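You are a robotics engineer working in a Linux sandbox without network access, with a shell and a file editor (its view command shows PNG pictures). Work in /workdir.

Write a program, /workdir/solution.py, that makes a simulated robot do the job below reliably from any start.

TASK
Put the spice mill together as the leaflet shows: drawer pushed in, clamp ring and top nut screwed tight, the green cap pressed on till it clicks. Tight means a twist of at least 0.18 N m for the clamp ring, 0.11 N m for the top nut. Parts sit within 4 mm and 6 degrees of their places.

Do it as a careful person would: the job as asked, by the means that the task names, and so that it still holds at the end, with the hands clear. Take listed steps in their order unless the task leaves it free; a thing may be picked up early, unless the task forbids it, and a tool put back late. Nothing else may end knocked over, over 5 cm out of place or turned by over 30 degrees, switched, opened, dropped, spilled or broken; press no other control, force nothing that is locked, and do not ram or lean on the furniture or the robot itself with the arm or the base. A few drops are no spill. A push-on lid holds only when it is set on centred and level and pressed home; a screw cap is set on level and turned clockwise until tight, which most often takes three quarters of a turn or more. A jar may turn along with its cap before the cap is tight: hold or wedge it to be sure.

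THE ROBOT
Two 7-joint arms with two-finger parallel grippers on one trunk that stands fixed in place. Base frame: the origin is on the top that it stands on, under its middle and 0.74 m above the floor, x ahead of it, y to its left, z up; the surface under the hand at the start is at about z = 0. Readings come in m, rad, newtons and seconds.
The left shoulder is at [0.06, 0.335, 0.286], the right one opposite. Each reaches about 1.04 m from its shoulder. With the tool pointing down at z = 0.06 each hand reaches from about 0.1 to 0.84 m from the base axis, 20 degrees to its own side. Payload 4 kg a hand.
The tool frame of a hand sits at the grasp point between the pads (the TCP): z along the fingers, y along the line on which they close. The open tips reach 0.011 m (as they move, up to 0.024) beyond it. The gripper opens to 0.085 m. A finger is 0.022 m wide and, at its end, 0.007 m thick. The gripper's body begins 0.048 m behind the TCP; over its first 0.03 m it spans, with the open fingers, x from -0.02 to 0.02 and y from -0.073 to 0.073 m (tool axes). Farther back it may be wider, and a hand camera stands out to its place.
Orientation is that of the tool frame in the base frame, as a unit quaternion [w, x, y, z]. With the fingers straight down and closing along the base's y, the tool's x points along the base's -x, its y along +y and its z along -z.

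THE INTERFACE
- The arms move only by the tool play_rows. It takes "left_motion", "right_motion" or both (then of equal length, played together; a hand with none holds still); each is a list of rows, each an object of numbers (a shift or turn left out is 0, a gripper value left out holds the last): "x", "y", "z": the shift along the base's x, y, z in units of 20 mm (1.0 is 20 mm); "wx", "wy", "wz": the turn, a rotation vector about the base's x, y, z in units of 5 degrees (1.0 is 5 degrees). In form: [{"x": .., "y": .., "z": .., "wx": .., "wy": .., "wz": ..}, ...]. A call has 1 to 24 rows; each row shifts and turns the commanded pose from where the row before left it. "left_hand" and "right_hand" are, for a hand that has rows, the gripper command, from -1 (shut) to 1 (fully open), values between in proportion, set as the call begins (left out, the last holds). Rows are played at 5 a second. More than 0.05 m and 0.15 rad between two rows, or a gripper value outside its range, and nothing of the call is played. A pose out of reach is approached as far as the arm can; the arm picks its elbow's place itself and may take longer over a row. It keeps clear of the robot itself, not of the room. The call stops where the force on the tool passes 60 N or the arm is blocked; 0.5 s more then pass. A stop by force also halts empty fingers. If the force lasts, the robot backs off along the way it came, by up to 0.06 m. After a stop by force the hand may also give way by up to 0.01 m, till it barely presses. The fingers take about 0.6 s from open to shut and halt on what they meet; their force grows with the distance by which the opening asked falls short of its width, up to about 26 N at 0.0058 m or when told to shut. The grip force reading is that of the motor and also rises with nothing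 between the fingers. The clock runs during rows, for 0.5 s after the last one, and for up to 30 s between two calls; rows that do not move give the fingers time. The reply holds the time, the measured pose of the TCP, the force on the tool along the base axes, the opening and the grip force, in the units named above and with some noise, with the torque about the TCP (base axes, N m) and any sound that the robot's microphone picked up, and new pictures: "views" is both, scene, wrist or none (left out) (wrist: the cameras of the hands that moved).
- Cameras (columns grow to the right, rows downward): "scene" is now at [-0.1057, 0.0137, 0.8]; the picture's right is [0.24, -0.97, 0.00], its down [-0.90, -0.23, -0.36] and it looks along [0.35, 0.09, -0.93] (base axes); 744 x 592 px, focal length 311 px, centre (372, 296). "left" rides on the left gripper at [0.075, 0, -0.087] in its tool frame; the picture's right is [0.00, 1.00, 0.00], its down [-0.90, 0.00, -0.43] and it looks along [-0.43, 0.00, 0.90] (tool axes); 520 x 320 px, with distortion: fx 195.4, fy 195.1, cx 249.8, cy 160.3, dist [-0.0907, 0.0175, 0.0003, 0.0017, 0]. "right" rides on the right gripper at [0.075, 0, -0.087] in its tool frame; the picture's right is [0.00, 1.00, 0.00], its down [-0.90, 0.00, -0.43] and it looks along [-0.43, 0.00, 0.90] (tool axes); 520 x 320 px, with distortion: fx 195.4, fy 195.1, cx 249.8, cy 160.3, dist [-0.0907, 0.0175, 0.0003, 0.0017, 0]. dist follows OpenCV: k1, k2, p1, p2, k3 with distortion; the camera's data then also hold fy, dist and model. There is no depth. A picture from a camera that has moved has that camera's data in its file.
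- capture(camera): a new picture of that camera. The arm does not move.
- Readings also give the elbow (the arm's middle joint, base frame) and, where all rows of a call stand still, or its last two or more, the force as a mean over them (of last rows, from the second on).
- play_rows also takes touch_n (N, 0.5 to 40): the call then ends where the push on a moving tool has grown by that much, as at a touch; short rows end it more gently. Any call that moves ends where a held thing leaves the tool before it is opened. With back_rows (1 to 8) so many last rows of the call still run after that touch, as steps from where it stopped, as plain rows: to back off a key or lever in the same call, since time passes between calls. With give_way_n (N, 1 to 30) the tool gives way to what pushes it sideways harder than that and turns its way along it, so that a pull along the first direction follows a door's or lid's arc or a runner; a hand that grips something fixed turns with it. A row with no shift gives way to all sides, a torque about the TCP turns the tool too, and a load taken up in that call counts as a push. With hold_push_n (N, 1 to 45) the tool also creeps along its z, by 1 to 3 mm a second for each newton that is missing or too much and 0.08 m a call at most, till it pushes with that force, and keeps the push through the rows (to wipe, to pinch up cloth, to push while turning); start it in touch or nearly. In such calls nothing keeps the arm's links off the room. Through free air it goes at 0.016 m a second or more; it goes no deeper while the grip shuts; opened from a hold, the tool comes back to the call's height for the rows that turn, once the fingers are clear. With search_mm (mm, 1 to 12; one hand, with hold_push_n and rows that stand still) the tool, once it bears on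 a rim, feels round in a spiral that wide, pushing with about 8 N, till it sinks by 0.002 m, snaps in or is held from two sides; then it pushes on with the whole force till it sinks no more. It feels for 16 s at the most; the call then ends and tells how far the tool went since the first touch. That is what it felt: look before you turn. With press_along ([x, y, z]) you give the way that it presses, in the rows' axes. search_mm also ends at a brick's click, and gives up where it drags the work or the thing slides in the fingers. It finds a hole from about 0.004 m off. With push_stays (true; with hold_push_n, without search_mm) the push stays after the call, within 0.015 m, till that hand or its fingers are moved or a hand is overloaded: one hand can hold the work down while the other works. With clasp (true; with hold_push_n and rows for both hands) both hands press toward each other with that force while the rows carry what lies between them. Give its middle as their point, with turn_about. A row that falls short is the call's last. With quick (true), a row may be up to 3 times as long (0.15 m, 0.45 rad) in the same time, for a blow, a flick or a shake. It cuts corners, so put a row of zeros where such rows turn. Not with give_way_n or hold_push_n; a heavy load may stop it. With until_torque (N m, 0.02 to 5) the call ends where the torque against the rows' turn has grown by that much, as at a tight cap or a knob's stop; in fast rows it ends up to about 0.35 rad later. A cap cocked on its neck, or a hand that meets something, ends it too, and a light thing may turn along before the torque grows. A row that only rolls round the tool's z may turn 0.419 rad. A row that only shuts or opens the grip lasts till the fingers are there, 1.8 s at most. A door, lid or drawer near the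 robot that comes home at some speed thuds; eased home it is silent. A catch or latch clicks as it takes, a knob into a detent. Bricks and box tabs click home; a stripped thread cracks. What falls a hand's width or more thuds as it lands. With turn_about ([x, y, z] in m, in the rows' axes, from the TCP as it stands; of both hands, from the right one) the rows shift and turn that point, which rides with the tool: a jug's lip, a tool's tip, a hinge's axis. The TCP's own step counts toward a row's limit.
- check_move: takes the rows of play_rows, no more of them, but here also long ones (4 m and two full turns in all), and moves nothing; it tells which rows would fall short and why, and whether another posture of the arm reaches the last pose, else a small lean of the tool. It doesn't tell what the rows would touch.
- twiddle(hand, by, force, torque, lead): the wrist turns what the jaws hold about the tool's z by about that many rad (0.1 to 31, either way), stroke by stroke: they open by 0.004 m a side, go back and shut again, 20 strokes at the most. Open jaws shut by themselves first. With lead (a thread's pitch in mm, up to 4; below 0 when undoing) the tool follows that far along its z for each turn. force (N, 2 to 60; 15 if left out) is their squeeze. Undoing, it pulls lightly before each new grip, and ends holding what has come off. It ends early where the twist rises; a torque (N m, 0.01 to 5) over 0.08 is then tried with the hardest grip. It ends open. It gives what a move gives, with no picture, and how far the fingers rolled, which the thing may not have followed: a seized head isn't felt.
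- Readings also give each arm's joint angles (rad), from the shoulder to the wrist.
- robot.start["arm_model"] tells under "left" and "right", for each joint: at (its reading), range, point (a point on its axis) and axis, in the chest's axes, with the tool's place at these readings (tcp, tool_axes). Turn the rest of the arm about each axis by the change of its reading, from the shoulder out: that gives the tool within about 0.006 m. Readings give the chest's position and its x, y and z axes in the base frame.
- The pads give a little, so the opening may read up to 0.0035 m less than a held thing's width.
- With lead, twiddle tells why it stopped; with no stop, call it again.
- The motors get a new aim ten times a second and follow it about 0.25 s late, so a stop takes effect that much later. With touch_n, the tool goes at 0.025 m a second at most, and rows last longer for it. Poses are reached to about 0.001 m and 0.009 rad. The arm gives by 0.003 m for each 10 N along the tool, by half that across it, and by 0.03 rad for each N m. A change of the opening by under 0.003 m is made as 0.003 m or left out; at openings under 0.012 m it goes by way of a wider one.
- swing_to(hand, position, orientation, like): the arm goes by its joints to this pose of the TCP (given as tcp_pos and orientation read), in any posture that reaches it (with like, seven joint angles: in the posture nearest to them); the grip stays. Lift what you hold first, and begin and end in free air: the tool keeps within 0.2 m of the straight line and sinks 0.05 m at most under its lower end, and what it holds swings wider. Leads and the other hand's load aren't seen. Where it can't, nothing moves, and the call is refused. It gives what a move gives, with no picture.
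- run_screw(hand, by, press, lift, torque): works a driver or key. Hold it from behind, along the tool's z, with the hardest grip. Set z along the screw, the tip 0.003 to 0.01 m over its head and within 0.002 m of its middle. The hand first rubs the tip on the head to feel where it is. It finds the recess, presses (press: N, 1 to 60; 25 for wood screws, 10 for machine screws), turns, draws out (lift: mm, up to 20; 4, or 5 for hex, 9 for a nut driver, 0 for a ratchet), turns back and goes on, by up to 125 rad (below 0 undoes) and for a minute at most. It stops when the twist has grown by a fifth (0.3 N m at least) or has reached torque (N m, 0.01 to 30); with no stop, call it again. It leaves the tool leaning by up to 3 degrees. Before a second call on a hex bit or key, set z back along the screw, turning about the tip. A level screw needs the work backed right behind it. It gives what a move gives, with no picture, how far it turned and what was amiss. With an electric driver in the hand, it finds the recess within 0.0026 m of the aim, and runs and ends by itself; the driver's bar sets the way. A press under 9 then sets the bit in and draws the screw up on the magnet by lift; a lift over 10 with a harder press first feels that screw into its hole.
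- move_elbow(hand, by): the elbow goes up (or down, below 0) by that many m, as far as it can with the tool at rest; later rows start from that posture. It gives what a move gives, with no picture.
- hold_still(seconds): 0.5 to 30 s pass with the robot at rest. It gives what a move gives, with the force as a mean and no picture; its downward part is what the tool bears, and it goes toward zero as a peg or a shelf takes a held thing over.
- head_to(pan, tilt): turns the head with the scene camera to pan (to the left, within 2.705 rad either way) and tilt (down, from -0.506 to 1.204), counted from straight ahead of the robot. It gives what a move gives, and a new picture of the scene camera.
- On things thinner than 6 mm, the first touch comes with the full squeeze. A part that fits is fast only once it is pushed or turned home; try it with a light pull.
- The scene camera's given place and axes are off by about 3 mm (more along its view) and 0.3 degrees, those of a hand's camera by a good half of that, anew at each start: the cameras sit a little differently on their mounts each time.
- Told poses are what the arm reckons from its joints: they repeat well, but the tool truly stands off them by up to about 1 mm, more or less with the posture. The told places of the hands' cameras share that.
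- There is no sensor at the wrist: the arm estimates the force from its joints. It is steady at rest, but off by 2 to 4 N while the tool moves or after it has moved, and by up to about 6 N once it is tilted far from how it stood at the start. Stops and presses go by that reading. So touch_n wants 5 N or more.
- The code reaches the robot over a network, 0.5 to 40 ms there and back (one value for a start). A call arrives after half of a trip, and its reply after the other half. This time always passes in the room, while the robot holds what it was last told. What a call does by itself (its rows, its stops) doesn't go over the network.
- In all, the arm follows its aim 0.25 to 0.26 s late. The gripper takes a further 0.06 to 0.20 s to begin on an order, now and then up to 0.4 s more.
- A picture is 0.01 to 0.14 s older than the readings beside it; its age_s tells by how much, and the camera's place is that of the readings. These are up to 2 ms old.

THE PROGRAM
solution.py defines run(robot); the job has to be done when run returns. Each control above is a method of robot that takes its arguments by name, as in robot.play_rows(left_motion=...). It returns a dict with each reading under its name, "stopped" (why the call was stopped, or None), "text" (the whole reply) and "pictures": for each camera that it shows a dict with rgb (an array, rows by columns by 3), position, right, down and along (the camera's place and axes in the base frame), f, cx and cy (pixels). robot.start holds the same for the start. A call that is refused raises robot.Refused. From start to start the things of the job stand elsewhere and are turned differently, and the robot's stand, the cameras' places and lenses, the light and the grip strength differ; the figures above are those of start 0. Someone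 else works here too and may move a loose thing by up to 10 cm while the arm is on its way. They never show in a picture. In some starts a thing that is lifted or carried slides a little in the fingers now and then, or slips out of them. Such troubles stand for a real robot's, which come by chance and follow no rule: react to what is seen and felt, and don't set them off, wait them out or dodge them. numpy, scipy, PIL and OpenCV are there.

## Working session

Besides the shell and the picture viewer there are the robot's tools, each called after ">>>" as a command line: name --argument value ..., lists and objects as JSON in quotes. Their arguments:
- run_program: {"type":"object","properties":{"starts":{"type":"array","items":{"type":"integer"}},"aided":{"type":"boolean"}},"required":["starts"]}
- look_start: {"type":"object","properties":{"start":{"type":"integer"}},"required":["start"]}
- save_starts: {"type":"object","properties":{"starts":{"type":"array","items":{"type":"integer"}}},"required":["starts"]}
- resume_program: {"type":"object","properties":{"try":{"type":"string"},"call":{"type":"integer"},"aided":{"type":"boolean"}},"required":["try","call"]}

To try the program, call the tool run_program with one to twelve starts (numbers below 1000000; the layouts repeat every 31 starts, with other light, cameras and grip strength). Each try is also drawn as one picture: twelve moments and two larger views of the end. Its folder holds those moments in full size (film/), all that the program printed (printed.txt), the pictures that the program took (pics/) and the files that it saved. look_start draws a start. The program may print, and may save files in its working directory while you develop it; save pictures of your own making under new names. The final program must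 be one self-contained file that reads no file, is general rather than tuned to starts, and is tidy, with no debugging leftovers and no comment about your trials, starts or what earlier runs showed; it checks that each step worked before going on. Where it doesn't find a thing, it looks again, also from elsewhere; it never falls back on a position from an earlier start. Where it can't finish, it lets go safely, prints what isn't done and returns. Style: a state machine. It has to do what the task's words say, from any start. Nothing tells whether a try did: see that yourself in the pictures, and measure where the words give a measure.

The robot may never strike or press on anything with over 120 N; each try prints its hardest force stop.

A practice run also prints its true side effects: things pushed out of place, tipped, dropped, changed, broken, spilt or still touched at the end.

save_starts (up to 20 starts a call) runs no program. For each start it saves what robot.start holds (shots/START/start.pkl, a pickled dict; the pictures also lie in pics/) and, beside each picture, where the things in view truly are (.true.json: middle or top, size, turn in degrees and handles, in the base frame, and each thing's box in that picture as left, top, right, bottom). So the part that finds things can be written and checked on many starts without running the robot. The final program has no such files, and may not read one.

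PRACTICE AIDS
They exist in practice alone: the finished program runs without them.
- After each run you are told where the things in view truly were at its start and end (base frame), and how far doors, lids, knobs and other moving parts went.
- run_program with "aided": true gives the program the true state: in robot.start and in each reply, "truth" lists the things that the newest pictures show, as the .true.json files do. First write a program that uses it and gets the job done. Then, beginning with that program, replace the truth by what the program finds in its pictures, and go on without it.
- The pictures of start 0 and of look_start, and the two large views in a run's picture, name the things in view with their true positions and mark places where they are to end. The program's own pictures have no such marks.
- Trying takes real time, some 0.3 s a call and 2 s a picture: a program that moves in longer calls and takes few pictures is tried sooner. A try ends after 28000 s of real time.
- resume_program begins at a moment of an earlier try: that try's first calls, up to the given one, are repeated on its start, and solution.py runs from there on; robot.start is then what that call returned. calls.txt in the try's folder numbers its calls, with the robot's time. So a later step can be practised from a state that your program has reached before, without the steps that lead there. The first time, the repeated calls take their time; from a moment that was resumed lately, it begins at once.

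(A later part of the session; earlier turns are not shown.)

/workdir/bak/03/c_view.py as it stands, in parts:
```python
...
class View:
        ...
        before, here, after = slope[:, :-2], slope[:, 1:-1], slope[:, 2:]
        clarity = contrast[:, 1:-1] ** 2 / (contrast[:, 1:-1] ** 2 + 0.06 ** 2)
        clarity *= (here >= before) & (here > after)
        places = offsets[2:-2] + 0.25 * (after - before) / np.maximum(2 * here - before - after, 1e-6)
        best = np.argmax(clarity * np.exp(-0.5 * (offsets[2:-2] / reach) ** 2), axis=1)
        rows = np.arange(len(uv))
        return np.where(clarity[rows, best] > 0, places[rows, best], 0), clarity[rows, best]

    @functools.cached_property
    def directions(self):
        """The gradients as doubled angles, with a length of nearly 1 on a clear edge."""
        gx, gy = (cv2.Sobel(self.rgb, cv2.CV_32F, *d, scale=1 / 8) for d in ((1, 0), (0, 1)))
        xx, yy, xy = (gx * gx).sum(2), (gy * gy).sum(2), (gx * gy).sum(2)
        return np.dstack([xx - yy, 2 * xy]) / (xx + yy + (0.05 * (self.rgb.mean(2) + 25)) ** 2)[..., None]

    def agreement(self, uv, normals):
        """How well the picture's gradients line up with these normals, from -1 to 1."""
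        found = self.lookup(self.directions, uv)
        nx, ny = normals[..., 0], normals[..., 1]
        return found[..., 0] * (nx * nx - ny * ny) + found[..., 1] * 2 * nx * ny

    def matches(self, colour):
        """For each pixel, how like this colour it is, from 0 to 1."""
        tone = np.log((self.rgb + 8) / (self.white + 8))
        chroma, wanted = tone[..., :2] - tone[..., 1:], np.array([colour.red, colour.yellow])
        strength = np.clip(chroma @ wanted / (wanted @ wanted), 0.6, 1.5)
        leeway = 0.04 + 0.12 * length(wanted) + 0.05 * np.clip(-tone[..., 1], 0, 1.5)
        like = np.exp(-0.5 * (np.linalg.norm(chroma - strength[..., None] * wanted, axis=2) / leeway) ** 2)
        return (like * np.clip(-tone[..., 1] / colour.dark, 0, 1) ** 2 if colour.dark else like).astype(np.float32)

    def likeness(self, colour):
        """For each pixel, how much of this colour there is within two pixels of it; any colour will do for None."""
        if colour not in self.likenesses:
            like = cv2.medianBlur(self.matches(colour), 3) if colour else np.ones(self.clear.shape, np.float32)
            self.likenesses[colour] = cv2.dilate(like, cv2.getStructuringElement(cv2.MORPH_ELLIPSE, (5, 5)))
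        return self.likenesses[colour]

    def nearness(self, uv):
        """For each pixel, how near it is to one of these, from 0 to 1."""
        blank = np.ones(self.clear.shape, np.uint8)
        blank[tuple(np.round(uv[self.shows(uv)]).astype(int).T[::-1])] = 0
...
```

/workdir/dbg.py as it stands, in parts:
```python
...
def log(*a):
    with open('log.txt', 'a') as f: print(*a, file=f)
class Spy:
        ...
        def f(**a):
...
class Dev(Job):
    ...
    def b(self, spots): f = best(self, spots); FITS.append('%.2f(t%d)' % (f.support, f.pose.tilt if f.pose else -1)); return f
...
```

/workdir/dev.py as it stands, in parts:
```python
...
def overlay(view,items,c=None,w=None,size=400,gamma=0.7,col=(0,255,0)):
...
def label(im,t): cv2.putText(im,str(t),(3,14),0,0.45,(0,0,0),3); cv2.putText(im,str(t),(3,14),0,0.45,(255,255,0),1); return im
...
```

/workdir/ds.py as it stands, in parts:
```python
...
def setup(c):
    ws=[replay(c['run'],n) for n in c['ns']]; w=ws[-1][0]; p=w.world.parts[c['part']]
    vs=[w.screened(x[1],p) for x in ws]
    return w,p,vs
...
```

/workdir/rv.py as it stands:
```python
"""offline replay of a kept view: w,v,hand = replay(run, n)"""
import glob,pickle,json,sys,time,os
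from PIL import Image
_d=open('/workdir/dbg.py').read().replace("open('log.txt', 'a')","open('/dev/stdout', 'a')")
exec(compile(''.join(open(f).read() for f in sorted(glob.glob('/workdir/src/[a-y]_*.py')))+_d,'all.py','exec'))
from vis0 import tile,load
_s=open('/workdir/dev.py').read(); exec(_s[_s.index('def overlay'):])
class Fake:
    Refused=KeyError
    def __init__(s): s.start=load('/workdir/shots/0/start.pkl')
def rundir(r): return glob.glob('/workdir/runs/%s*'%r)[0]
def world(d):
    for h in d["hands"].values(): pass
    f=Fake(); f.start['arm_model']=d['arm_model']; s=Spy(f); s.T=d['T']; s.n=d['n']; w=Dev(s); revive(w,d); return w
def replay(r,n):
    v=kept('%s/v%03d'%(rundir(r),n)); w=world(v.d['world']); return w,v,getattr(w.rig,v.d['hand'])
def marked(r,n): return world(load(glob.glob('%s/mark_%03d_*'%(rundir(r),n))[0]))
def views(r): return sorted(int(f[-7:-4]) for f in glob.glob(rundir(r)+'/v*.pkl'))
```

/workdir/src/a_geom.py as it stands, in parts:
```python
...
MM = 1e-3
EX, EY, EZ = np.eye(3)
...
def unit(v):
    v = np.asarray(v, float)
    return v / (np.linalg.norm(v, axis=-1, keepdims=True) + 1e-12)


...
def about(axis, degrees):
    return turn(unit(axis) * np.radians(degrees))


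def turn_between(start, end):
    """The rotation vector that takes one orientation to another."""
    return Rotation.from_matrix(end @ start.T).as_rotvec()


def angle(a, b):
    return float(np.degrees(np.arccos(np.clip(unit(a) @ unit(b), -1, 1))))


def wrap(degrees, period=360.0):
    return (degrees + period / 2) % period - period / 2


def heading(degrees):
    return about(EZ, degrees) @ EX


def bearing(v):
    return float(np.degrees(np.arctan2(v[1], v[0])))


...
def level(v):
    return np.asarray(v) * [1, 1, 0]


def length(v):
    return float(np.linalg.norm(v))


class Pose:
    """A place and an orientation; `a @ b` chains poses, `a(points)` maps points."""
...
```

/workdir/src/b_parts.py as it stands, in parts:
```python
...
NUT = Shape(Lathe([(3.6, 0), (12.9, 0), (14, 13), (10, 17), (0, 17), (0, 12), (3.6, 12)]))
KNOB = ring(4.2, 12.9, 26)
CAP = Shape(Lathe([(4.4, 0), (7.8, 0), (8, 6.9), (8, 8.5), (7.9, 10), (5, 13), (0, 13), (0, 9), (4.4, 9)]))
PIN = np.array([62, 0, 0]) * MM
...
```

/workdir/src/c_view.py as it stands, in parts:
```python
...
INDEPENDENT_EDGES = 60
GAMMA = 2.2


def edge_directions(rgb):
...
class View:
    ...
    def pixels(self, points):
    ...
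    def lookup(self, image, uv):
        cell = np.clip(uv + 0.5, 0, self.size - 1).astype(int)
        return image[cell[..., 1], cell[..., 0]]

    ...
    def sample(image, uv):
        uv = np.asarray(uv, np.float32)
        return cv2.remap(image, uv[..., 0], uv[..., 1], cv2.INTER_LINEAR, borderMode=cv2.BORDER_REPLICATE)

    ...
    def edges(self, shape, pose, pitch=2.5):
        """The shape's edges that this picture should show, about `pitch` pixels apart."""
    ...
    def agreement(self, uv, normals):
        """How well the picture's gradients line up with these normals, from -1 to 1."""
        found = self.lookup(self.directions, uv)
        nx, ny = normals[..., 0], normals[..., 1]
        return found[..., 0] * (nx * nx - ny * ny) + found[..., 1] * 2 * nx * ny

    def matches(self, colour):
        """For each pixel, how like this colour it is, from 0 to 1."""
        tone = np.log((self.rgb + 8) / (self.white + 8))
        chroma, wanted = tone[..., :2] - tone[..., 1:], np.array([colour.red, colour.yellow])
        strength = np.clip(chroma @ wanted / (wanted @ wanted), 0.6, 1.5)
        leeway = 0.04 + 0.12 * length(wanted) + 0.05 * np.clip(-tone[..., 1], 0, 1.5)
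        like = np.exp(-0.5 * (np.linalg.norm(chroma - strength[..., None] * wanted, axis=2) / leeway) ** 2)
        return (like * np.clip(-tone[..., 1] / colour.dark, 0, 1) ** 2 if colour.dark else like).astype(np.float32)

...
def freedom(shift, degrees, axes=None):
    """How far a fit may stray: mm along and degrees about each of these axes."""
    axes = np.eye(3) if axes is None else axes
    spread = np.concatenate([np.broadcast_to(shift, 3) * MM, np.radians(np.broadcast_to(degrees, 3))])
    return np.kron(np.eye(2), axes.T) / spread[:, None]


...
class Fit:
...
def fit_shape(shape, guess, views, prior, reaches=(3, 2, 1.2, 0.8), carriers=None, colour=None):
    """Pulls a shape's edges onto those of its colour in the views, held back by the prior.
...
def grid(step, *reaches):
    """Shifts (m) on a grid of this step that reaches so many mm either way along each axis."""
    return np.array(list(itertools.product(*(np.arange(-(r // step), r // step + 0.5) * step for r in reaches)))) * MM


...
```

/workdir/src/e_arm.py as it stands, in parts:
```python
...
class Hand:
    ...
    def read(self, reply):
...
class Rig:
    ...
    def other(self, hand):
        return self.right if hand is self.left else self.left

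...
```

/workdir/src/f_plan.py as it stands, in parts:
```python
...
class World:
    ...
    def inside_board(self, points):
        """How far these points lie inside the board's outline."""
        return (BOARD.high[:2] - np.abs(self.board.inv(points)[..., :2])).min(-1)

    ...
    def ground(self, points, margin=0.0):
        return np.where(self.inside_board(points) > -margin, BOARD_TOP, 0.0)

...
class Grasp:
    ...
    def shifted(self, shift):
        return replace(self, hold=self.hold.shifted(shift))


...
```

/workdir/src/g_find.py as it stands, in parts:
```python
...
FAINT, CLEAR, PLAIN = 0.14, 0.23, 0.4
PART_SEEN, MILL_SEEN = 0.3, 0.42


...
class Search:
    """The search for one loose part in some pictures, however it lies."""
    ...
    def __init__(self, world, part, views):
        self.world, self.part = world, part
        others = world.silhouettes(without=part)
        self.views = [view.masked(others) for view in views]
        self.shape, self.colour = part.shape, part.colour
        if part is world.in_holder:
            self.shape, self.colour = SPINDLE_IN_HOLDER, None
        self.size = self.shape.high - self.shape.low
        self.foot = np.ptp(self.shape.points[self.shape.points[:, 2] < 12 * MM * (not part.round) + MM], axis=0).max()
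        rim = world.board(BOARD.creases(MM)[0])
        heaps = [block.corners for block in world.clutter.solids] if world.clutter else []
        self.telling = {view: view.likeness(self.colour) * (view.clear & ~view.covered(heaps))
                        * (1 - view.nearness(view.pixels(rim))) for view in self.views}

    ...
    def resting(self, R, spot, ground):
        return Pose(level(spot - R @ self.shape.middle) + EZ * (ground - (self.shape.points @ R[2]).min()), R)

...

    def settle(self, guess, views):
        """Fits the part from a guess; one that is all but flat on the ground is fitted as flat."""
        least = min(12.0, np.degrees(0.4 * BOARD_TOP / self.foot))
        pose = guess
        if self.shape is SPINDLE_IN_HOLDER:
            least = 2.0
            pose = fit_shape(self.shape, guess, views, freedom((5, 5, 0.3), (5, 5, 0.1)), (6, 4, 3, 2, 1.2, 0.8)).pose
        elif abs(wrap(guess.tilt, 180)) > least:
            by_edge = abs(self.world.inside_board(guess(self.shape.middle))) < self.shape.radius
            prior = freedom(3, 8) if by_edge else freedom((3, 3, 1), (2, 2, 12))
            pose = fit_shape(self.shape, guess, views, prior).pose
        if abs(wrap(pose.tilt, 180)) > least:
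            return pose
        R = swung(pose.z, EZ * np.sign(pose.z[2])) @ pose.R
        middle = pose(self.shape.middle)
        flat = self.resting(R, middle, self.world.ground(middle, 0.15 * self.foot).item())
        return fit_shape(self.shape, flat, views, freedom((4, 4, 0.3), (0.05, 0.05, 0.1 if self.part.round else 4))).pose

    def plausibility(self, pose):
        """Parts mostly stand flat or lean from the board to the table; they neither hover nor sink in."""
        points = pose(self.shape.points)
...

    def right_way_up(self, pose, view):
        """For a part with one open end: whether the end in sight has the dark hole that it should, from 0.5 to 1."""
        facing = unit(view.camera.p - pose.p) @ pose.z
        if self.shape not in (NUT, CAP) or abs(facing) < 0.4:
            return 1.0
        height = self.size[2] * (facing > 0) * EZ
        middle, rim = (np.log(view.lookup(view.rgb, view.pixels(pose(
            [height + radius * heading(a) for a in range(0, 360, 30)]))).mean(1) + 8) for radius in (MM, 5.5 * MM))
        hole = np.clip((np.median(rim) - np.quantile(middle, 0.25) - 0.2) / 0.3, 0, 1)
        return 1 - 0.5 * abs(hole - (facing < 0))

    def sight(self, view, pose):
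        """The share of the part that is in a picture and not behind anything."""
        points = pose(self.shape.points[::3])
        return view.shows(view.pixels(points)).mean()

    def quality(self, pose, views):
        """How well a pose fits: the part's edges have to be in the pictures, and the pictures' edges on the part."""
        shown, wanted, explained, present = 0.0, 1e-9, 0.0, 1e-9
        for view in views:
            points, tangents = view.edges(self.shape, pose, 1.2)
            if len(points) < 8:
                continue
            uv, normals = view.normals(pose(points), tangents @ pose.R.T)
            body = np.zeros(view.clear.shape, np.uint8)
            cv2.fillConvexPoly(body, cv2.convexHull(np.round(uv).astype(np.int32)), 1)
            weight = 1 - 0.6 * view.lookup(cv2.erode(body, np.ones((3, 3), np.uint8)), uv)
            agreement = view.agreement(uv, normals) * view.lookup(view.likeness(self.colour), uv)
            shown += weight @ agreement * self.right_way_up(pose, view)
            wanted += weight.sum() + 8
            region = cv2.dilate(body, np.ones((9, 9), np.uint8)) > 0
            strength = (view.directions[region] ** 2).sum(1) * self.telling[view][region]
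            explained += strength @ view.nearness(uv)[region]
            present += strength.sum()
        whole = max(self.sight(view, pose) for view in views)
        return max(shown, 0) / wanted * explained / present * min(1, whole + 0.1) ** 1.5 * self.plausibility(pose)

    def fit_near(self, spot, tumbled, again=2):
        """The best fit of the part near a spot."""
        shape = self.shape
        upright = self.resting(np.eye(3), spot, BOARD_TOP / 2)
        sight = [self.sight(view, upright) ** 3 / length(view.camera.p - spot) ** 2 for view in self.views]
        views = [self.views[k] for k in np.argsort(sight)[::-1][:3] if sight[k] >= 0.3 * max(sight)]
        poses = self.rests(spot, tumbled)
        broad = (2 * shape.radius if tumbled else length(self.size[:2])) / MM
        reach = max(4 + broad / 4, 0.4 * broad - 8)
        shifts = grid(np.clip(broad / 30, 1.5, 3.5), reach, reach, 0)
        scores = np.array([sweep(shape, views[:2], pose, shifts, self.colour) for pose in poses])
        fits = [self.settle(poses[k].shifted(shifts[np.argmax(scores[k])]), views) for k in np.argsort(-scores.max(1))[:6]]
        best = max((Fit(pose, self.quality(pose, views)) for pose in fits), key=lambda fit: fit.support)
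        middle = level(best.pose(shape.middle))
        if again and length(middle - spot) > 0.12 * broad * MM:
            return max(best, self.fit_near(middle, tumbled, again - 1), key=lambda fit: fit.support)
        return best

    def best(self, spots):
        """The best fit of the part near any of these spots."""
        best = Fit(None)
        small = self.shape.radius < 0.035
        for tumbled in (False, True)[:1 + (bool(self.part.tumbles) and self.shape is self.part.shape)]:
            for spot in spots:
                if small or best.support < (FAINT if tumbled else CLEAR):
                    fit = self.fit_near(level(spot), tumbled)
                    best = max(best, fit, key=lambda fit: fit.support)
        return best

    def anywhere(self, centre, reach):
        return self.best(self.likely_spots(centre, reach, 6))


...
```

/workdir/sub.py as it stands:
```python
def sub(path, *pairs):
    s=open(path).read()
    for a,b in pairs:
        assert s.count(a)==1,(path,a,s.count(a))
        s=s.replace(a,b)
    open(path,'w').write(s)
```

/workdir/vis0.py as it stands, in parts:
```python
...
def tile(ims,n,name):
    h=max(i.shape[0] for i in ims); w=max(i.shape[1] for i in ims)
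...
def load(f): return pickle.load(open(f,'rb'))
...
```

View /workdir/pics/a.png

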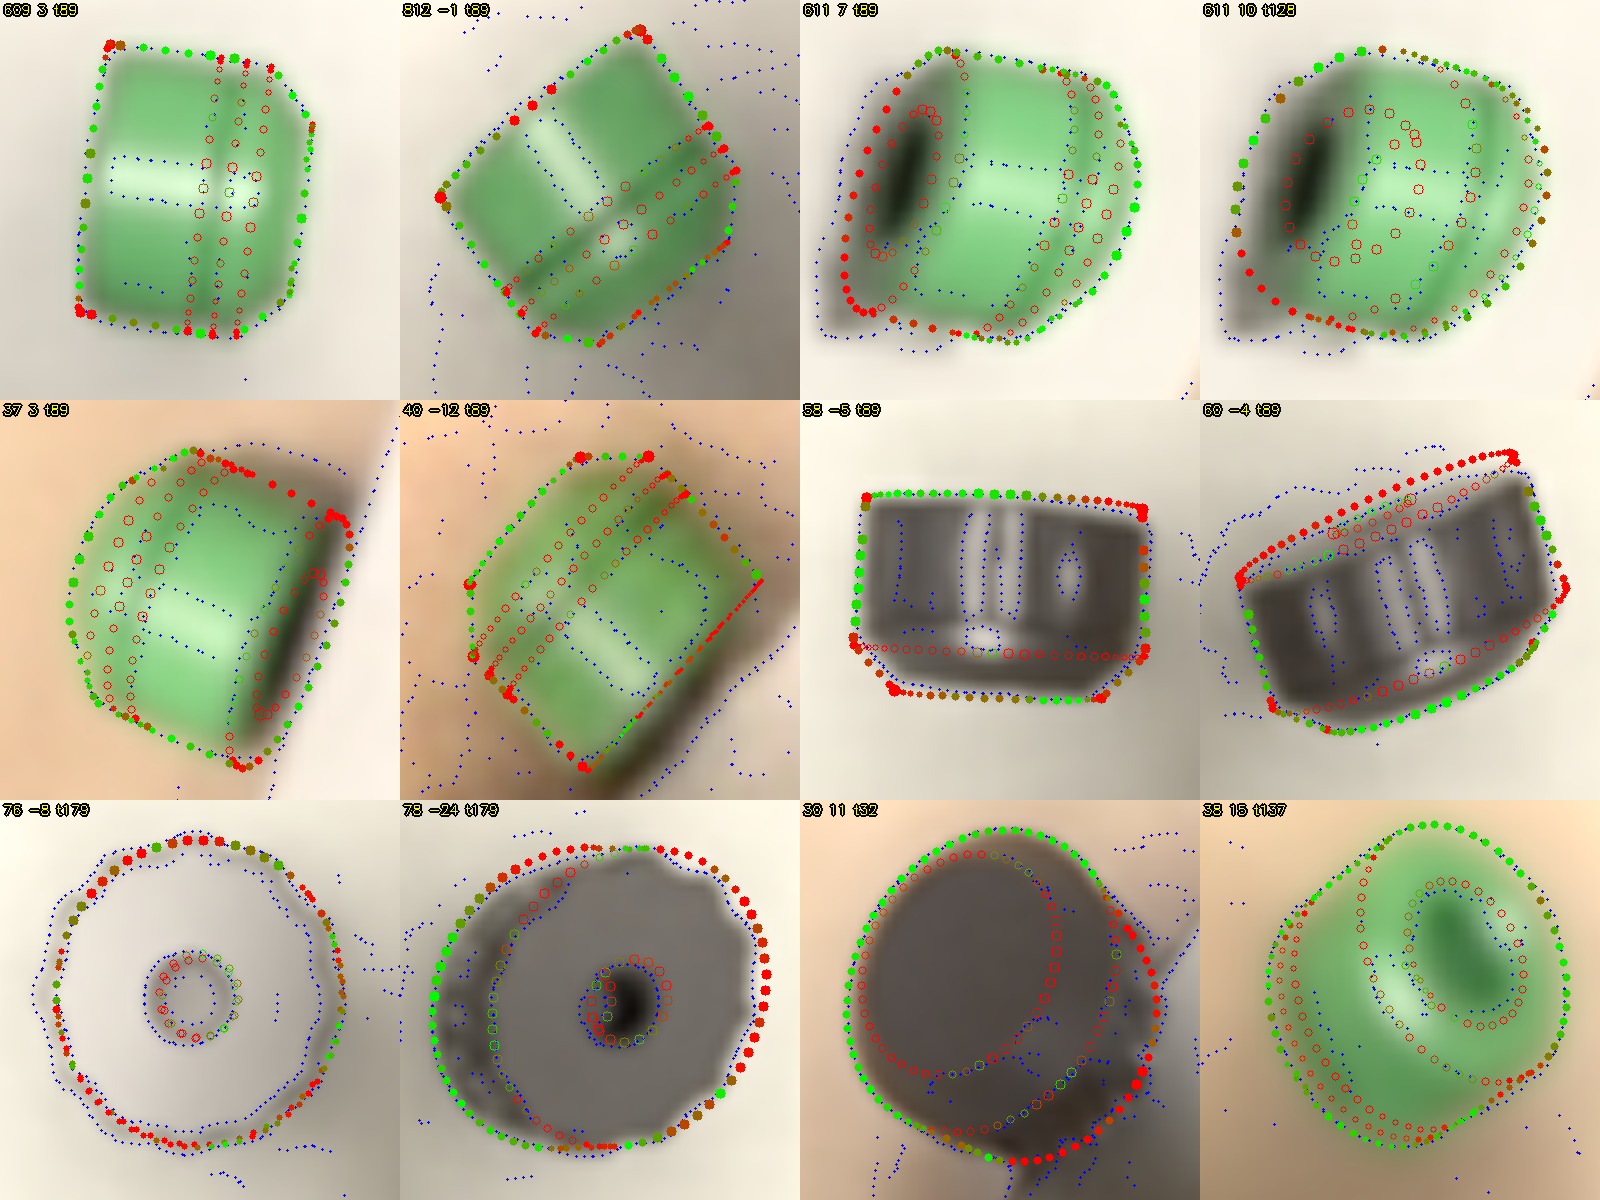

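```bash
cd /workdir && python3 - <<'EOF'
from sub import sub
sub('src/b_parts.py',("(7.8, 0), (8, 6.9), (8, 8.5), (7.9, 10)","(7.8, 0), (8, 10)"))
sub('src/c_view.py',
("""    def matches(self, colour):""",'''    @functools.cached_property
    def ridges(self):
        """For each pixel, exactly where the edge next to it runs."""
        slope = np.log(1 + sum(cv2.Sobel(self.light, cv2.CV_32F, *d) ** 2 for d in ((1, 0), (0, 1))).sum(2))
        half = np.arctan2(self.directions[..., 1], self.directions[..., 0]) / 2
        here, across = np.dstack(np.meshgrid(*map(np.arange, self.size))), np.dstack([np.cos(half), np.sin(half)])
        ahead, behind = self.sample(slope, here + across), self.sample(slope, here - across)
        return here + across * np.clip((ahead - behind) / np.maximum(4 * slope - 2 * (ahead + behind), 1e-3), -3, 3)[..., None]

    def exactness(self, shape, pose, shifts):
        """For each shift of a shape, how much of its edges is seen to a fraction of a pixel, less what is missing."""
        points, tangents = self.edges(shape, pose, 1.3)
        if len(points) < 8:
            return np.zeros(len(shifts))
        uv, normals = self.normals(pose(points), tangents @ pose.R.T)
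        offsets = uv - uv[:, None]
        across = np.einsum('ijk,ik->ij', offsets, normals)
        outline = np.minimum(across.max(1), -across.min(1)) < 0.6
        middle = pose(shape.middle)
        uv = uv + (self.pixels(middle + shifts) - self.pixels(middle))[:, None]
        gap = ((self.lookup(self.ridges, uv) - uv) * normals).sum(2)
        seen = np.maximum(self.agreement(uv, normals), 0) ** POW * np.exp(-0.5 * (gap / SIG) ** 2)
        return (seen - np.where(outline, BO, BI)) @ (2 / np.exp(-0.8 * (offsets ** 2).sum(2)).sum(1))

    def matches(self, colour):'''),
("GAMMA = 2.2\n","GAMMA = 2.2\nPOW, SIG, BO, BI, HW = 1.5, 0.55, 0.4, 0.12, 30\n"))
s=open('src/g_find.py').read()
a=s.index("    def right_way_up"); b=s.index("    def sight(")
s=s[:a]+'''    def wrong_way_up(self, pose, view):
        """For a part with one open end: how far the end in sight belies it, as the hole looks dark from a slant."""
        facing = unit(view.camera.p - pose(self.shape.middle)) @ pose.z
        if self.shape not in (NUT, CAP) or not 0.35 < abs(facing) < 0.985:
            return 0.0
        end, face = (self.size[2] * EZ, 0.58) if facing > 0 else (0 * EZ, 0.76)
        middle, rim = (np.log(view.sample(view.rgb, view.pixels(pose(
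            [[end + share * self.size[0] / 2 * heading(a) for a in range(0, 360, 30)]])))[0].mean(1) + 8)
            for share in (0.15, face))
        return abs(np.clip((np.median(rim) - np.quantile(middle, 0.25) - 0.1) / 0.25, 0, 1) - (facing < 0))

'''+s[b:]
s=s.replace("shown += weight @ agreement * self.right_way_up(pose, view)","shown += weight @ agreement")
s=s.replace("""        best = max((Fit(pose, self.quality(pose, views)) for pose in fits), key=lambda fit: fit.support)
""","""        fits = [Fit(pose, self.quality(pose, views)) for pose in fits]
        self.fits += fits
        best = max(fits, key=lambda fit: fit.support)
""")
s=s.replace("""        self.size = self.shape.high""","""        self.fits = []
        self.size = self.shape.high""")
s=s.replace("""    def anywhere(self""",'''    def exact(self, pose, reach=1):
        """The pose within this reach (mm) whose edges are seen most exactly; each picture may be off by a little."""
        shifts, slack = grid(0.5, reach, reach, 0), -2 * (grid(0.5, 1.5, 1.5, 0) ** 2).sum(1).reshape(7, 7) / MM ** 2
        maps = [view.exactness(self.shape, pose, shifts).reshape(int(4 * reach) + 1, -1) for view in self.views]
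        total = sum(ndimage.grey_dilation(values, structure=slack) for values in maps)
        pose = pose.shifted(shifts[np.argmax(total)])
        doubt = sum(1 - self.plausibility(pose) + self.wrong_way_up(pose, view) for view in self.views)
        return Fit(pose, total.max() - HW * doubt)

    def stances(self, spot):
        """The poses of a small round part over a spot that fit best, each unlike the others."""
        world, part = self.world, self.part
        rests = (0, *part.tumbles)
        by_edge = abs(world.inside_board(spot)) < self.shape.radius
        grounds = {world.ground(spot, side * (4 * MM + self.foot / 4)).item() for side in (-1, 1)}
        poses = [self.resting(about(EZ, yaw) @ about(EX, tilt), spot, ground)
                 for tilt in (range(0, max(rests) + 1, 15) if by_edge else rests)
                 for yaw in range(0, 360, 15 if tilt % 180 else 360) for ground in (grounds if tilt in rests else [0.0])]
        found = []
        for fit in sorted((self.exact(pose, 4) for pose in poses), key=lambda fit: -fit.support):
            if len(found) < 5 and all(angle(fit.pose.z, other.z) > 20 for other in found):
                found.append(fit.pose)
        return found + [self.settle(pose, self.views, (1.2, 1, 0.8)) for pose in found]

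    def closely(self, spot):
        """The part near a spot in close pictures, in the one of its likely poses that is seen most exactly."""
        best = self.best([spot])
        poses = [fit.pose for fit in self.fits if fit.support >= best.support / 2]
        if self.shape.radius < SMALL:
            poses += self.stances(best.pose(self.shape.middle))
        self.dbg = sorted((self.exact(pose) for pose in poses), key=lambda fit: -fit.support)
        pose = max(poses, key=lambda pose: self.exact(pose).support)
        return Fit(pose, max(best.support, self.quality(pose, self.views)))

    def anywhere(self''')
s=s.replace("small = self.shape.radius < 0.035","small = self.shape.radius < SMALL").replace("PART_SEEN, MILL_SEEN = 0.3, 0.42","PART_SEEN, MILL_SEEN = 0.3, 0.42\nSMALL = 0.035")
s=s.replace("def settle(self, guess, views):","def settle(self, guess, views, reaches=(3, 2, 1.2, 0.8)):").replace("pose = fit_shape(self.shape, guess, views, prior).pose","pose = fit_shape(self.shape, guess, views, prior, reaches).pose")
s=s.replace("""        return fit_shape(self.shape, flat, views, freedom((4, 4, 0.3), (0.05, 0.05, 0.1 if self.part.round else 4))).pose""","""        prior = freedom((4, 4, 0.3), (0.05, 0.05, 0.1 if self.part.round else 4))
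        return fit_shape(self.shape, flat, views, prior, reaches).pose""")
open('src/g_find.py','w').write(s)
EOF
cat > tc.py <<'EOF'
from ds import *
import rv
names=sys.argv[1].split(',')
cs=[c for c in load('cases.pkl') if c['part'] in names]; ims=[]
for c in cs:
    w,p,vs=setup(c); S=Search(w.world,p,vs); t=time.time(); f=S.closely(level(c['centre'])+[.0017,-.0015,0]); old=max(S.fits,key=lambda f:f.support)
    r=S.dbg; b=r[0]
    def same(a,b):
        if p.round: return angle(a.z,b.z)<20 or (p.reversible and angle(a.z,b.z)>160)
        return length(turn_between(a.R,b.R))<0.3 or p.name=='box'
    riv=next((x for x in r if not same(x.pose,b.pose)),Fit(Pose(),-999))
    def ok(pose):
        tl=pose.tilt; e=length(pose(p.shape.middle)-c['centre'])
        return (abs(tl-c['tilt'])<8 or p.reversible and abs(180-tl-c['tilt'])<8) and e<4*MM and (p.round or p.name=='box' or abs(wrap(pose.yaw-c['yaw']))<5)
    print(c['run'][:3],c['run'][9:],p.name,c['ns'],'true',c['tilt'],'| best %.0f t%.0f b%.0f'%(b.support,f.pose.tilt,bearing(f.pose.z)),np.round((f.pose(p.shape.middle)-c['centre'])*1e3,1),'| rival %.0f t%.0f b%.0f'%(riv.support,riv.pose.tilt,bearing(riv.pose.z)),'| q%.2f'%f.support,'%.0fs'%(time.time()-t),'' if ok(old.pose) else 'oldwrong','' if ok(f.pose) else 'WRONG',flush=True)
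    ims+=[label(overlay(v,[(p.shape,f.pose)],w=p.shape.radius*2.8,size=200,col=(255,0,0)),'%d t%d'%(n,c['tilt'])) for v,n in zip(vs,c['ns'])]
tile(ims,8,'pics/%s.png'%names[0][:3])
EOF
./both tc.py "cap,knob,lock collar,thrust washer" "top nut,burr ring,clamp ring"
```

```text
030 5 thrust washer [244] true 0 | best 46 t0 b-165 [ 0.4 -0.2  0. ] | rival -15 t90 b90 | q0.53 1s  
030 5 lock collar [289, 291] true 0 | best 18 t0 b-110 [ 0.7 -0.3  0. ] | rival -29 t90 b15 | q0.19 1s  
030 5 knob [368, 370] true 90 | best 14 t90 b93 [ 0.4  0.5 -0.6] | rival -27 t0 b-81 | q0.30 1s  
030 5 knob [382] true 180 | best 6 t0 b142 [ 1.   1.7 -0. ] | rival -26 t90 b-60 | q0.49 0s  
030 5 cap [403] true 0 | best 31 t0 b0 [-0.5 -0.3 -0.5] | rival 15 t180 b114 | q0.40 1s  
030 5 cap [474] true 0 | best 50 t0 b0 [-0.   1.1 -0.5] | rival 27 t180 b127 | q0.63 1s  
032 11 cap [30, 32] true 0 | best 85 t0 b0 [-1.3  0.6 -0.5] | rival 8 t180 b66 | q0.58 5s  
032 3 cap [27] true 0 | best 50 t0 b-60 [ 0.5  0.3 -0.5] | rival 7 t180 b-127 | q0.62 1s  
033 62 thrust washer [249] true 0 | best 38 t0 b77 [-1.1 -0.6 -0. ] | rival -10 t90 b62 | q0.60 1s  
033 62 lock collar [306, 308] true 0 | best 53 t0 b125 [-1.5 -0.1 -0. ] | rival -22 t90 b15 | q0.36 1s  
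033 62 lock collar [350] true 0 | best 9 t0 b53 [ 0.3  0.5 -0. ] | rival -14 t90 b-60 | q0.48 0s  
033 62 knob [404, 406] true 0 | best 66 t0 b34 [-0.4 -0.2 -0. ] | rival -49 t89 b121 | q0.41 4s  
033 62 knob [418] true 0 | best 14 t0 b-17 [-1.1  0.4 -0. ] | rival -26 t90 b-75 | q0.47 0s  
033 62 cap [439, 441] true 180 | best 51 t180 b73 [-0.2 -0.7 -0.5] | rival -6 t135 b-110 | q0.45 1s  
033 62 cap [593, 595] true 180 | best 52 t180 b-70 [-0.4 -0.2 -0.5] | rival 17 t135 b-49 | q0.44 1s oldwrong 
033 62 cap [609, 611] true 90 | best 37 t90 b-168 [-1.2  0.8  0.4] | rival 6 t0 b122 | q0.42 1s oldwrong 
033 62 cap [764] true 90 | best 19 t90 b15 [ 0.1 -0.4 -0. ] | rival 8 t90 b-165 | q0.40 0s oldwrong 
033 62 cap [812] true 90 | best 19 t90 b-31 [ 0.5 -0.7  0. ] | rival 11 t89 b149 | q0.38 1s oldwrong 
033 62 cap [865, 867] true 90 | best 38 t90 b-31 [ 0.2 -0.9  0.4] | rival 12 t89 b150 | q0.37 1s oldwrong 
033 62 cap [880, 882] true 0 | best 114 t0 b-29 [-0.3 -1.  -0.5] | rival 39 t180 b-90 | q0.72 1s  
033 70 thrust washer [288] true 0 | best 25 t0 b171 [ 0.1 -1.8 -0. ] | rival -17 t90 b-93 | q0.40 1s  
033 70 lock collar [329] true 0 | best 21 t0 b0 [ 0.4 -0.3 -0. ] | rival -10 t90 b-135 | q0.44 1s  
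033 70 knob [390, 392] true 0 | best 68 t0 b-70 [ 0.5 -0.8  0. ] | rival -33 t45 b-9 | q0.42 4s  
033 70 knob [402, 404] true 0 | best 71 t0 b110 [ 0.4 -0.7  0.1] | rival -52 t90 b-107 | q0.37 1s  
033 70 cap [425] true 0 | best 64 t0 b3 [ 0.4 -0.9 -0.5] | rival 38 t180 b134 | q0.63 1s  
034 64 knob [37, 39] true 90 | best 1 t90 b85 [-0.4  0.2 -0.6] | rival -22 t90 b173 | q0.29 2s  
034 64 knob [37, 41] true 90 | best 1 t90 b-95 [-0.5  0.2 -0.6] | rival -17 t89 b-4 | q0.29 1s  
034 64 knob [37, 43] true 90 | best 28 t90 b84 [-0.2  0.8 -0.4] | rival -37 t0 b-126 | q0.30 1s  
034 67 knob [38, 40] true 90 | best 21 t89 b-87 [-0.8 -1.6 -0.9] | rival -25 t0 b81 | q0.27 1s  
034 67 knob [38, 43] true 90 | best -22 t90 b-87 [ 0.1 -0.1 -0.8] | rival -51 t90 b-0 | q0.18 1s  
034 67 knob [38, 45] true 90 | best 6 t90 b94 [ 0.8  1.1 -0.6] | rival -33 t90 b4 | q0.17 1s  
034 74 cap [37, 40] true 90 | best 26 t90 b180 [ 0.4  1.8 -0. ] | rival 10 t16 b-53 | q0.31 6s oldwrong 
034 74 cap [37, 42] true 90 | best 52 t91 b-179 [ 1.2  1.5 -0.1] | rival 22 t150 b-135 | q0.37 5s oldwrong 
034 74 cap [37, 44] true 90 | best 53 t91 b-179 [ 1.2  1.5 -0.2] | rival 22 t150 b-135 | q0.40 5s oldwrong 
034 75 cap [38, 40] true 134 | best 58 t136 b-21 [-0.3 -1.   0. ] | rival 13 t180 b157 | q0.40 1s  
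034 75 cap [38, 42] true 134 | best 43 t135 b-20 [-0.3 -0.9  0.7] | rival 1 t0 b0 | q0.36 1s  
034 75 cap [38, 44] true 134 | best 37 t135 b-20 [-0.2 -0.9 -0.2] | rival 0 t0 b0 | q0.40 1s oldwrong 
029 2 burr ring [121, 126] true 0 | best 110 t0 b-151 [ 1.  -0.1  0. ] | rival -51 t90 b165 | q0.31 2s  
029 2 clamp ring [147, 153] true 0 | best 170 t0 b142 [0.2 0.  0. ] | rival 41 t180 b-89 | q0.36 18s  
029 8 burr ring [385] true 0 | best 91 t0 b94 [ 0.4 -0.1 -0. ] | rival -16 t90 b-63 | q0.42 1s  
029 8 clamp ring [402, 409] true 0 | best 182 t0 b142 [-0.5  0.4  0. ] | rival 24 t180 b11 | q0.44 18s  
029 8 clamp ring [425] true 0 | best 142 t0 b61 [ 0.3 -0.3  0.1] | rival 87 t180 b-68 | q0.44 1s  
030 41 burr ring [101, 103] true 0 | best 128 t0 b0 [ 0.   0.1 -0. ] | rival 6 t27 b-99 | q0.34 4s  
030 41 clamp ring [123] true 0 | best 75 t0 b87 [ 0.2 -0.2  0. ] | rival 9 t180 b-113 | q0.42 2s  
030 5 burr ring [92, 94] true 0 | best 87 t0 b0 [-0.1  0.5 -0. ] | rival -56 t90 b162 | q0.28 3s  
030 5 burr ring [104] true 0 | best 72 t0 b107 [-0.3 -0.5 -0. ] | rival -20 t90 b165 | q0.46 1s  
030 5 clamp ring [128, 130] true 0 | best 207 t0 b145 [ 0.8  0.5 -0. ] | rival 121 t180 b-13 | q0.38 3s  
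030 5 top nut [311, 313] true 32 | best 47 t34 b-180 [ 0.6 -0.   0.4] | rival 6 t13 b172 | q0.19 11s  
030 5 top nut [328, 330] true 0 | best 120 t0 b-154 [-0.2  0.4 -0.4] | rival -7 t180 b-90 | q0.40 1s  
033 62 burr ring [113, 115] true 0 | best 130 t0 b-144 [-0.5 -0.5 -0. ] | rival -51 t90 b-76 | q0.31 2s  
033 62 clamp ring [135, 137] true 0 | best 185 t0 b109 [-0.2 -0.9 -0.1] | rival 69 t180 b-90 | q0.39 2s  
033 62 top nut [368] true 0 | best 120 t0 b174 [ 0.2 -0.5 -0.5] | rival -3 t180 b102 | q0.64 0s  
033 70 burr ring [156, 160] true 0 | best 148 t0 b-145 [ 0.9 -0.4 -0. ] | rival -51 t90 b-60 | q0.33 1s  
033 70 clamp ring [182, 184] true 0 | best 185 t0 b-41 [ 0.3 -1.   0. ] | rival 52 t180 b106 | q0.30 14s  
033 70 top nut [348, 350] true 0 | best 204 t0 b165 [-0.8 -0.7 -0.5] | rival 2 t180 b-90 | q0.38 1s  
034 64 top nut [29, 31] true 90 | best 66 t91 b180 [-0.3  0.6 -0.3] | rival 27 t92 b0 | q0.18 5s  
034 64 top nut [29, 33] true 90 | best 67 t91 b180 [-0.3  0.6 -0.2] | rival 24 t92 b1 | q0.18 5s  
034 64 top nut [29, 35] true 90 | best 68 t91 b180 [-0.3  0.6 -0.1] | rival 26 t92 b-0 | q0.18 6s  
034 67 top nut [30, 32] true 33 | best 75 t34 b-180 [-0.7 -0.5  1.3] | rival 27 t15 b-59 | q0.23 5s  
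034 67 top nut [30, 34] true 33 | best 77 t35 b-180 [-0.7 -0.5  1.4] | rival 27 t15 b-59 | q0.23 5s  
034 67 top nut [30, 36] true 33 | best 83 t34 b180 [-0.9 -0.6  0.8] | rival 16 t15 b60 | q0.24 4s  
034 74 top nut [29, 31] true 33 | best 62 t32 b-91 [ 1.2  0.4 -2.2] | rival -11 t28 b74 | q0.24 5s  
034 74 top nut [29, 33] true 33 | best 62 t32 b-91 [ 1.2  0.4 -2.2] | rival -9 t56 b-94 | q0.23 5s  
034 74 top nut [29, 35] true 33 | best 57 t33 b-93 [2.  0.8 0.1] | rival 10 t28 b-132 | q0.19 5s  
034 74 clamp ring [56, 58] true 90 | best 66 t90 b74 [ 1.8 -0.   0.3] | rival 64 t90 b-106 | q0.26 2s  
034 74 clamp ring [56, 60] true 90 | best 76 t90 b75 [ 1.6 -0.6 -0.1] | rival 51 t90 b-106 | q0.24 2s  
034 74 clamp ring [56, 62] true 90 | best 71 t90 b75 [ 1.3 -0.9 -0.1] | rival 49 t90 b-106 | q0.24 2s  
034 75 burr ring [29, 31] true 29 | best 97 t30 b-178 [0.  0.6 0.6] | rival -36 t61 b48 | q0.23 7s  
034 75 burr ring [29, 33] true 29 | best 55 t30 b-178 [-0.5  0.3 -0.9] | rival -43 t29 b141 | q0.19 7s  
034 75 burr ring [29, 35] true 29 | best 76 t30 b-178 [-0.1  0.6 -0.2] | rival -9 t60 b15 | q0.19 7s  
034 75 top nut [58, 60] true 90 | best 7 t90 b-90 [-2.7 -2.4 -0. ] | rival -8 t91 b91 | q0.15 1s oldwrong 
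034 75 top nut [58, 62] true 90 | best 41 t89 b-89 [-1.8 -3.8 -0.2] | rival -13 t0 b-162 | q0.22 1s oldwrong WRONG
034 75 top nut [58, 64] true 90 | best 20 t91 b-87 [ 0.2 -3.3 -0.4] | rival -8 t90 b90 | q0.17 1s  
034 75 top nut [76, 78] true 180 | best 10 t180 b-168 [-5.1 -1.5 -0.5] | rival -16 t0 b16 | q0.20 1s oldwrong WRONG
034 75 top nut [76, 81] true 180 | best 26 t180 b-173 [-2.3 -3.2 -0.5] | rival -14 t0 b-15 | q0.19 1s oldwrong WRONG
034 75 top nut [76, 83] true 180 | best 19 t180 b-90 [ 1.1 -2.9 -0.5] | rival -36 t90 b15 | q0.10 1s  
```

```bash
cd /workdir && ./both tc.py "drawer,crank,lid" "box,spindle,hopper"
```

```text
029 2 drawer [83, 85] true 0 | best 674 t0 b-125 [0.6 0.7 0.1] | rival 379 t0 b95 | q0.37 9s  
029 8 drawer [84, 86] true 0 | best 617 t0 b-67 [ 0.5 -0.2  0. ] | rival 389 t0 b9 | q0.30 11s  
029 8 drawer [123, 125] true 0 | best 599 t0 b157 [-0.1 -0.1  0.1] | rival 347 t0 b135 | q0.31 28s  
029 8 drawer [135, 137] true 0 | best 617 t0 b-94 [0.1 0.3 0. ] | rival 368 t0 b-45 | q0.33 24s  
029 8 drawer [236, 238] true 0 | best 586 t0 b178 [0.2 0.5 0. ] | rival 302 t0 b100 | q0.31 6s  
029 8 drawer [345, 347] true 0 | best 512 t0 b-39 [ 0.2 -0.1  0. ] | rival 242 t0 b-157 | q0.28 8s  
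030 41 drawer [70, 72] true 0 | best 331 t0 b165 [-2.5  5.8  0. ] | rival 58 t0 b128 | q0.25 9s  WRONG
030 5 drawer [62, 64] true 0 | best 557 t0 b143 [ 0.7  0.4 -0. ] | rival 182 t0 b170 | q0.27 8s  
030 5 lid [220, 222] true 0 | best 293 t0 b-154 [ 0.3 -0.1 -0. ] | rival -999 t0 b0 | q0.36 0s  
030 5 crank [262, 264] true 0 | best 164 t0 b85 [-0.3 -0.6 -0.2] | rival 114 t0 b-179 | q0.44 1s  
033 62 drawer [70, 73] true 0 | best 559 t0 b47 [-0.9 -0.1  0. ] | rival 51 t0 b71 | q0.23 9s  
033 62 drawer [82, 84] true 0 | best 566 t0 b28 [-1.4 -0.9 -0. ] | rival 192 t0 b-86 | q0.23 9s  
033 62 lid [227, 229] true 0 | best 326 t0 b142 [-0.4 -0.7 -0. ] | rival -999 t0 b0 | q0.42 0s  
033 62 crank [268, 271] true 0 | best 155 t0 b-4 [ 0.1  1.4 -0.2] | rival 90 t0 b126 | q0.44 2s  
033 62 crank [283] true 0 | best 83 t0 b-7 [ 0.3  0.2 -0.2] | rival 58 t0 b-74 | q0.51 1s  
033 70 drawer [112, 114] true 0 | best 746 t0 b-34 [ 0.3 -0.7  0. ] | rival 123 t0 b29 | q0.36 9s  
033 70 drawer [126, 128] true 0 | best 612 t0 b-137 [1.8 0.4 0. ] | rival 361 t0 b-83 | q0.34 8s  
033 70 lid [268, 270] true 0 | best 298 t0 b165 [-1.1 -0.3  0. ] | rival -999 t0 b0 | q0.40 0s  
033 70 crank [308, 310] true 0 | best 186 t0 b108 [ 0.3 -0.5 -0.2] | rival 130 t0 b-161 | q0.33 1s  
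029 2 box [35] true 0 | best 175 t0 b103 [1.2 0.1 0. ] | rival -999 t0 b0 | q0.40 1s  
029 8 box [34, 41] true 0 | best 285 t0 b-113 [-1.6 -1.4 -0. ] | rival -999 t0 b0 | q0.29 5s  
029 8 box [202, 207] true 0 | best 386 t0 b-104 [ 0.2  0.4 -0. ] | rival -999 t0 b0 | q0.36 3s  
029 8 box [303, 308] true 0 | best 378 t0 b-137 [ 0.3  0.5 -0.1] | rival -999 t0 b0 | q0.35 3s  
030 41 box [30, 32] true 0 | best 134 t0 b-145 [0.7 0.7 0. ] | rival -999 t0 b0 | q0.32 2s  
030 41 spindle [153, 155] true 5 | best -21 t0 b120 [ 0.7  3.7 -0.5] | rival -999 t0 b0 | q0.19 0s  
030 41 spindle [182, 184] true 5 | best 44 t5 b-126 [-0.7 -0.2 -0.5] | rival -999 t0 b0 | q0.30 0s  
030 41 spindle [218, 220] true 5 | best 21 t5 b-131 [-0.3 -0.4 -0.5] | rival -999 t0 b0 | q0.28 0s  
030 41 spindle [252, 254] true 5 | best -12 t2 b145 [-1.5 -4.1 -0.5] | rival -999 t0 b0 | q0.14 0s oldwrong WRONG
030 41 spindle [281, 283] true 5 | best -41 t3 b112 [ 9.2 -4.8 -0.5] | rival -999 t0 b0 | q0.05 0s oldwrong WRONG
030 5 box [27, 29] true 0 | best 289 t0 b159 [-1.2 -0.1 -0. ] | rival -999 t0 b0 | q0.35 3s  
030 5 spindle [162, 164] true 0 | best 39 t0 b92 [ 0.  -0.8 -0.5] | rival -999 t0 b0 | q0.29 0s  
030 5 hopper [183, 185] true 15 | best 496 t15 b-1 [-0.2 -0.5 -1. ] | rival -999 t0 b0 | q0.40 1s  
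030 5 hopper [198, 200] true 0 | best 354 t0 b173 [ 0.5  0.6 -0. ] | rival -999 t0 b0 | q0.37 0s  
033 62 box [30, 33] true 6 | best 368 t6 b-178 [-1.3 -0.6 -0.6] | rival -999 t0 b0 | q0.32 6s  
033 62 spindle [167, 169] true 0 | best 79 t0 b75 [ 0.2 -0.6 -0.5] | rival -999 t0 b0 | q0.31 0s  
033 62 hopper [189, 191] true 18 | best 687 t18 b-1 [-0.6 -0.  -0.8] | rival -999 t0 b0 | q0.46 1s  
033 62 hopper [204, 206] true 0 | best 400 t0 b58 [-0.5 -0.8 -0. ] | rival -999 t0 b0 | q0.40 0s  
033 70 box [31, 33] true 0 | best 152 t0 b-173 [ 2.7 -0.4 -0. ] | rival -999 t0 b0 | q0.22 5s  
033 70 box [71, 73] true 0 | best 168 t0 b-164 [ 2.8 -0.6 -0. ] | rival -999 t0 b0 | q0.23 4s  
033 70 spindle [223, 225] true 0 | best 115 t0 b104 [ 0.1 -0.7 -0.5] | rival -999 t0 b0 | q0.38 0s  
033 70 hopper [244, 246] true 0 | best 372 t0 b33 [ 0.6 -0.8 -0. ] | rival -999 t0 b0 | q0.40 0s  
```

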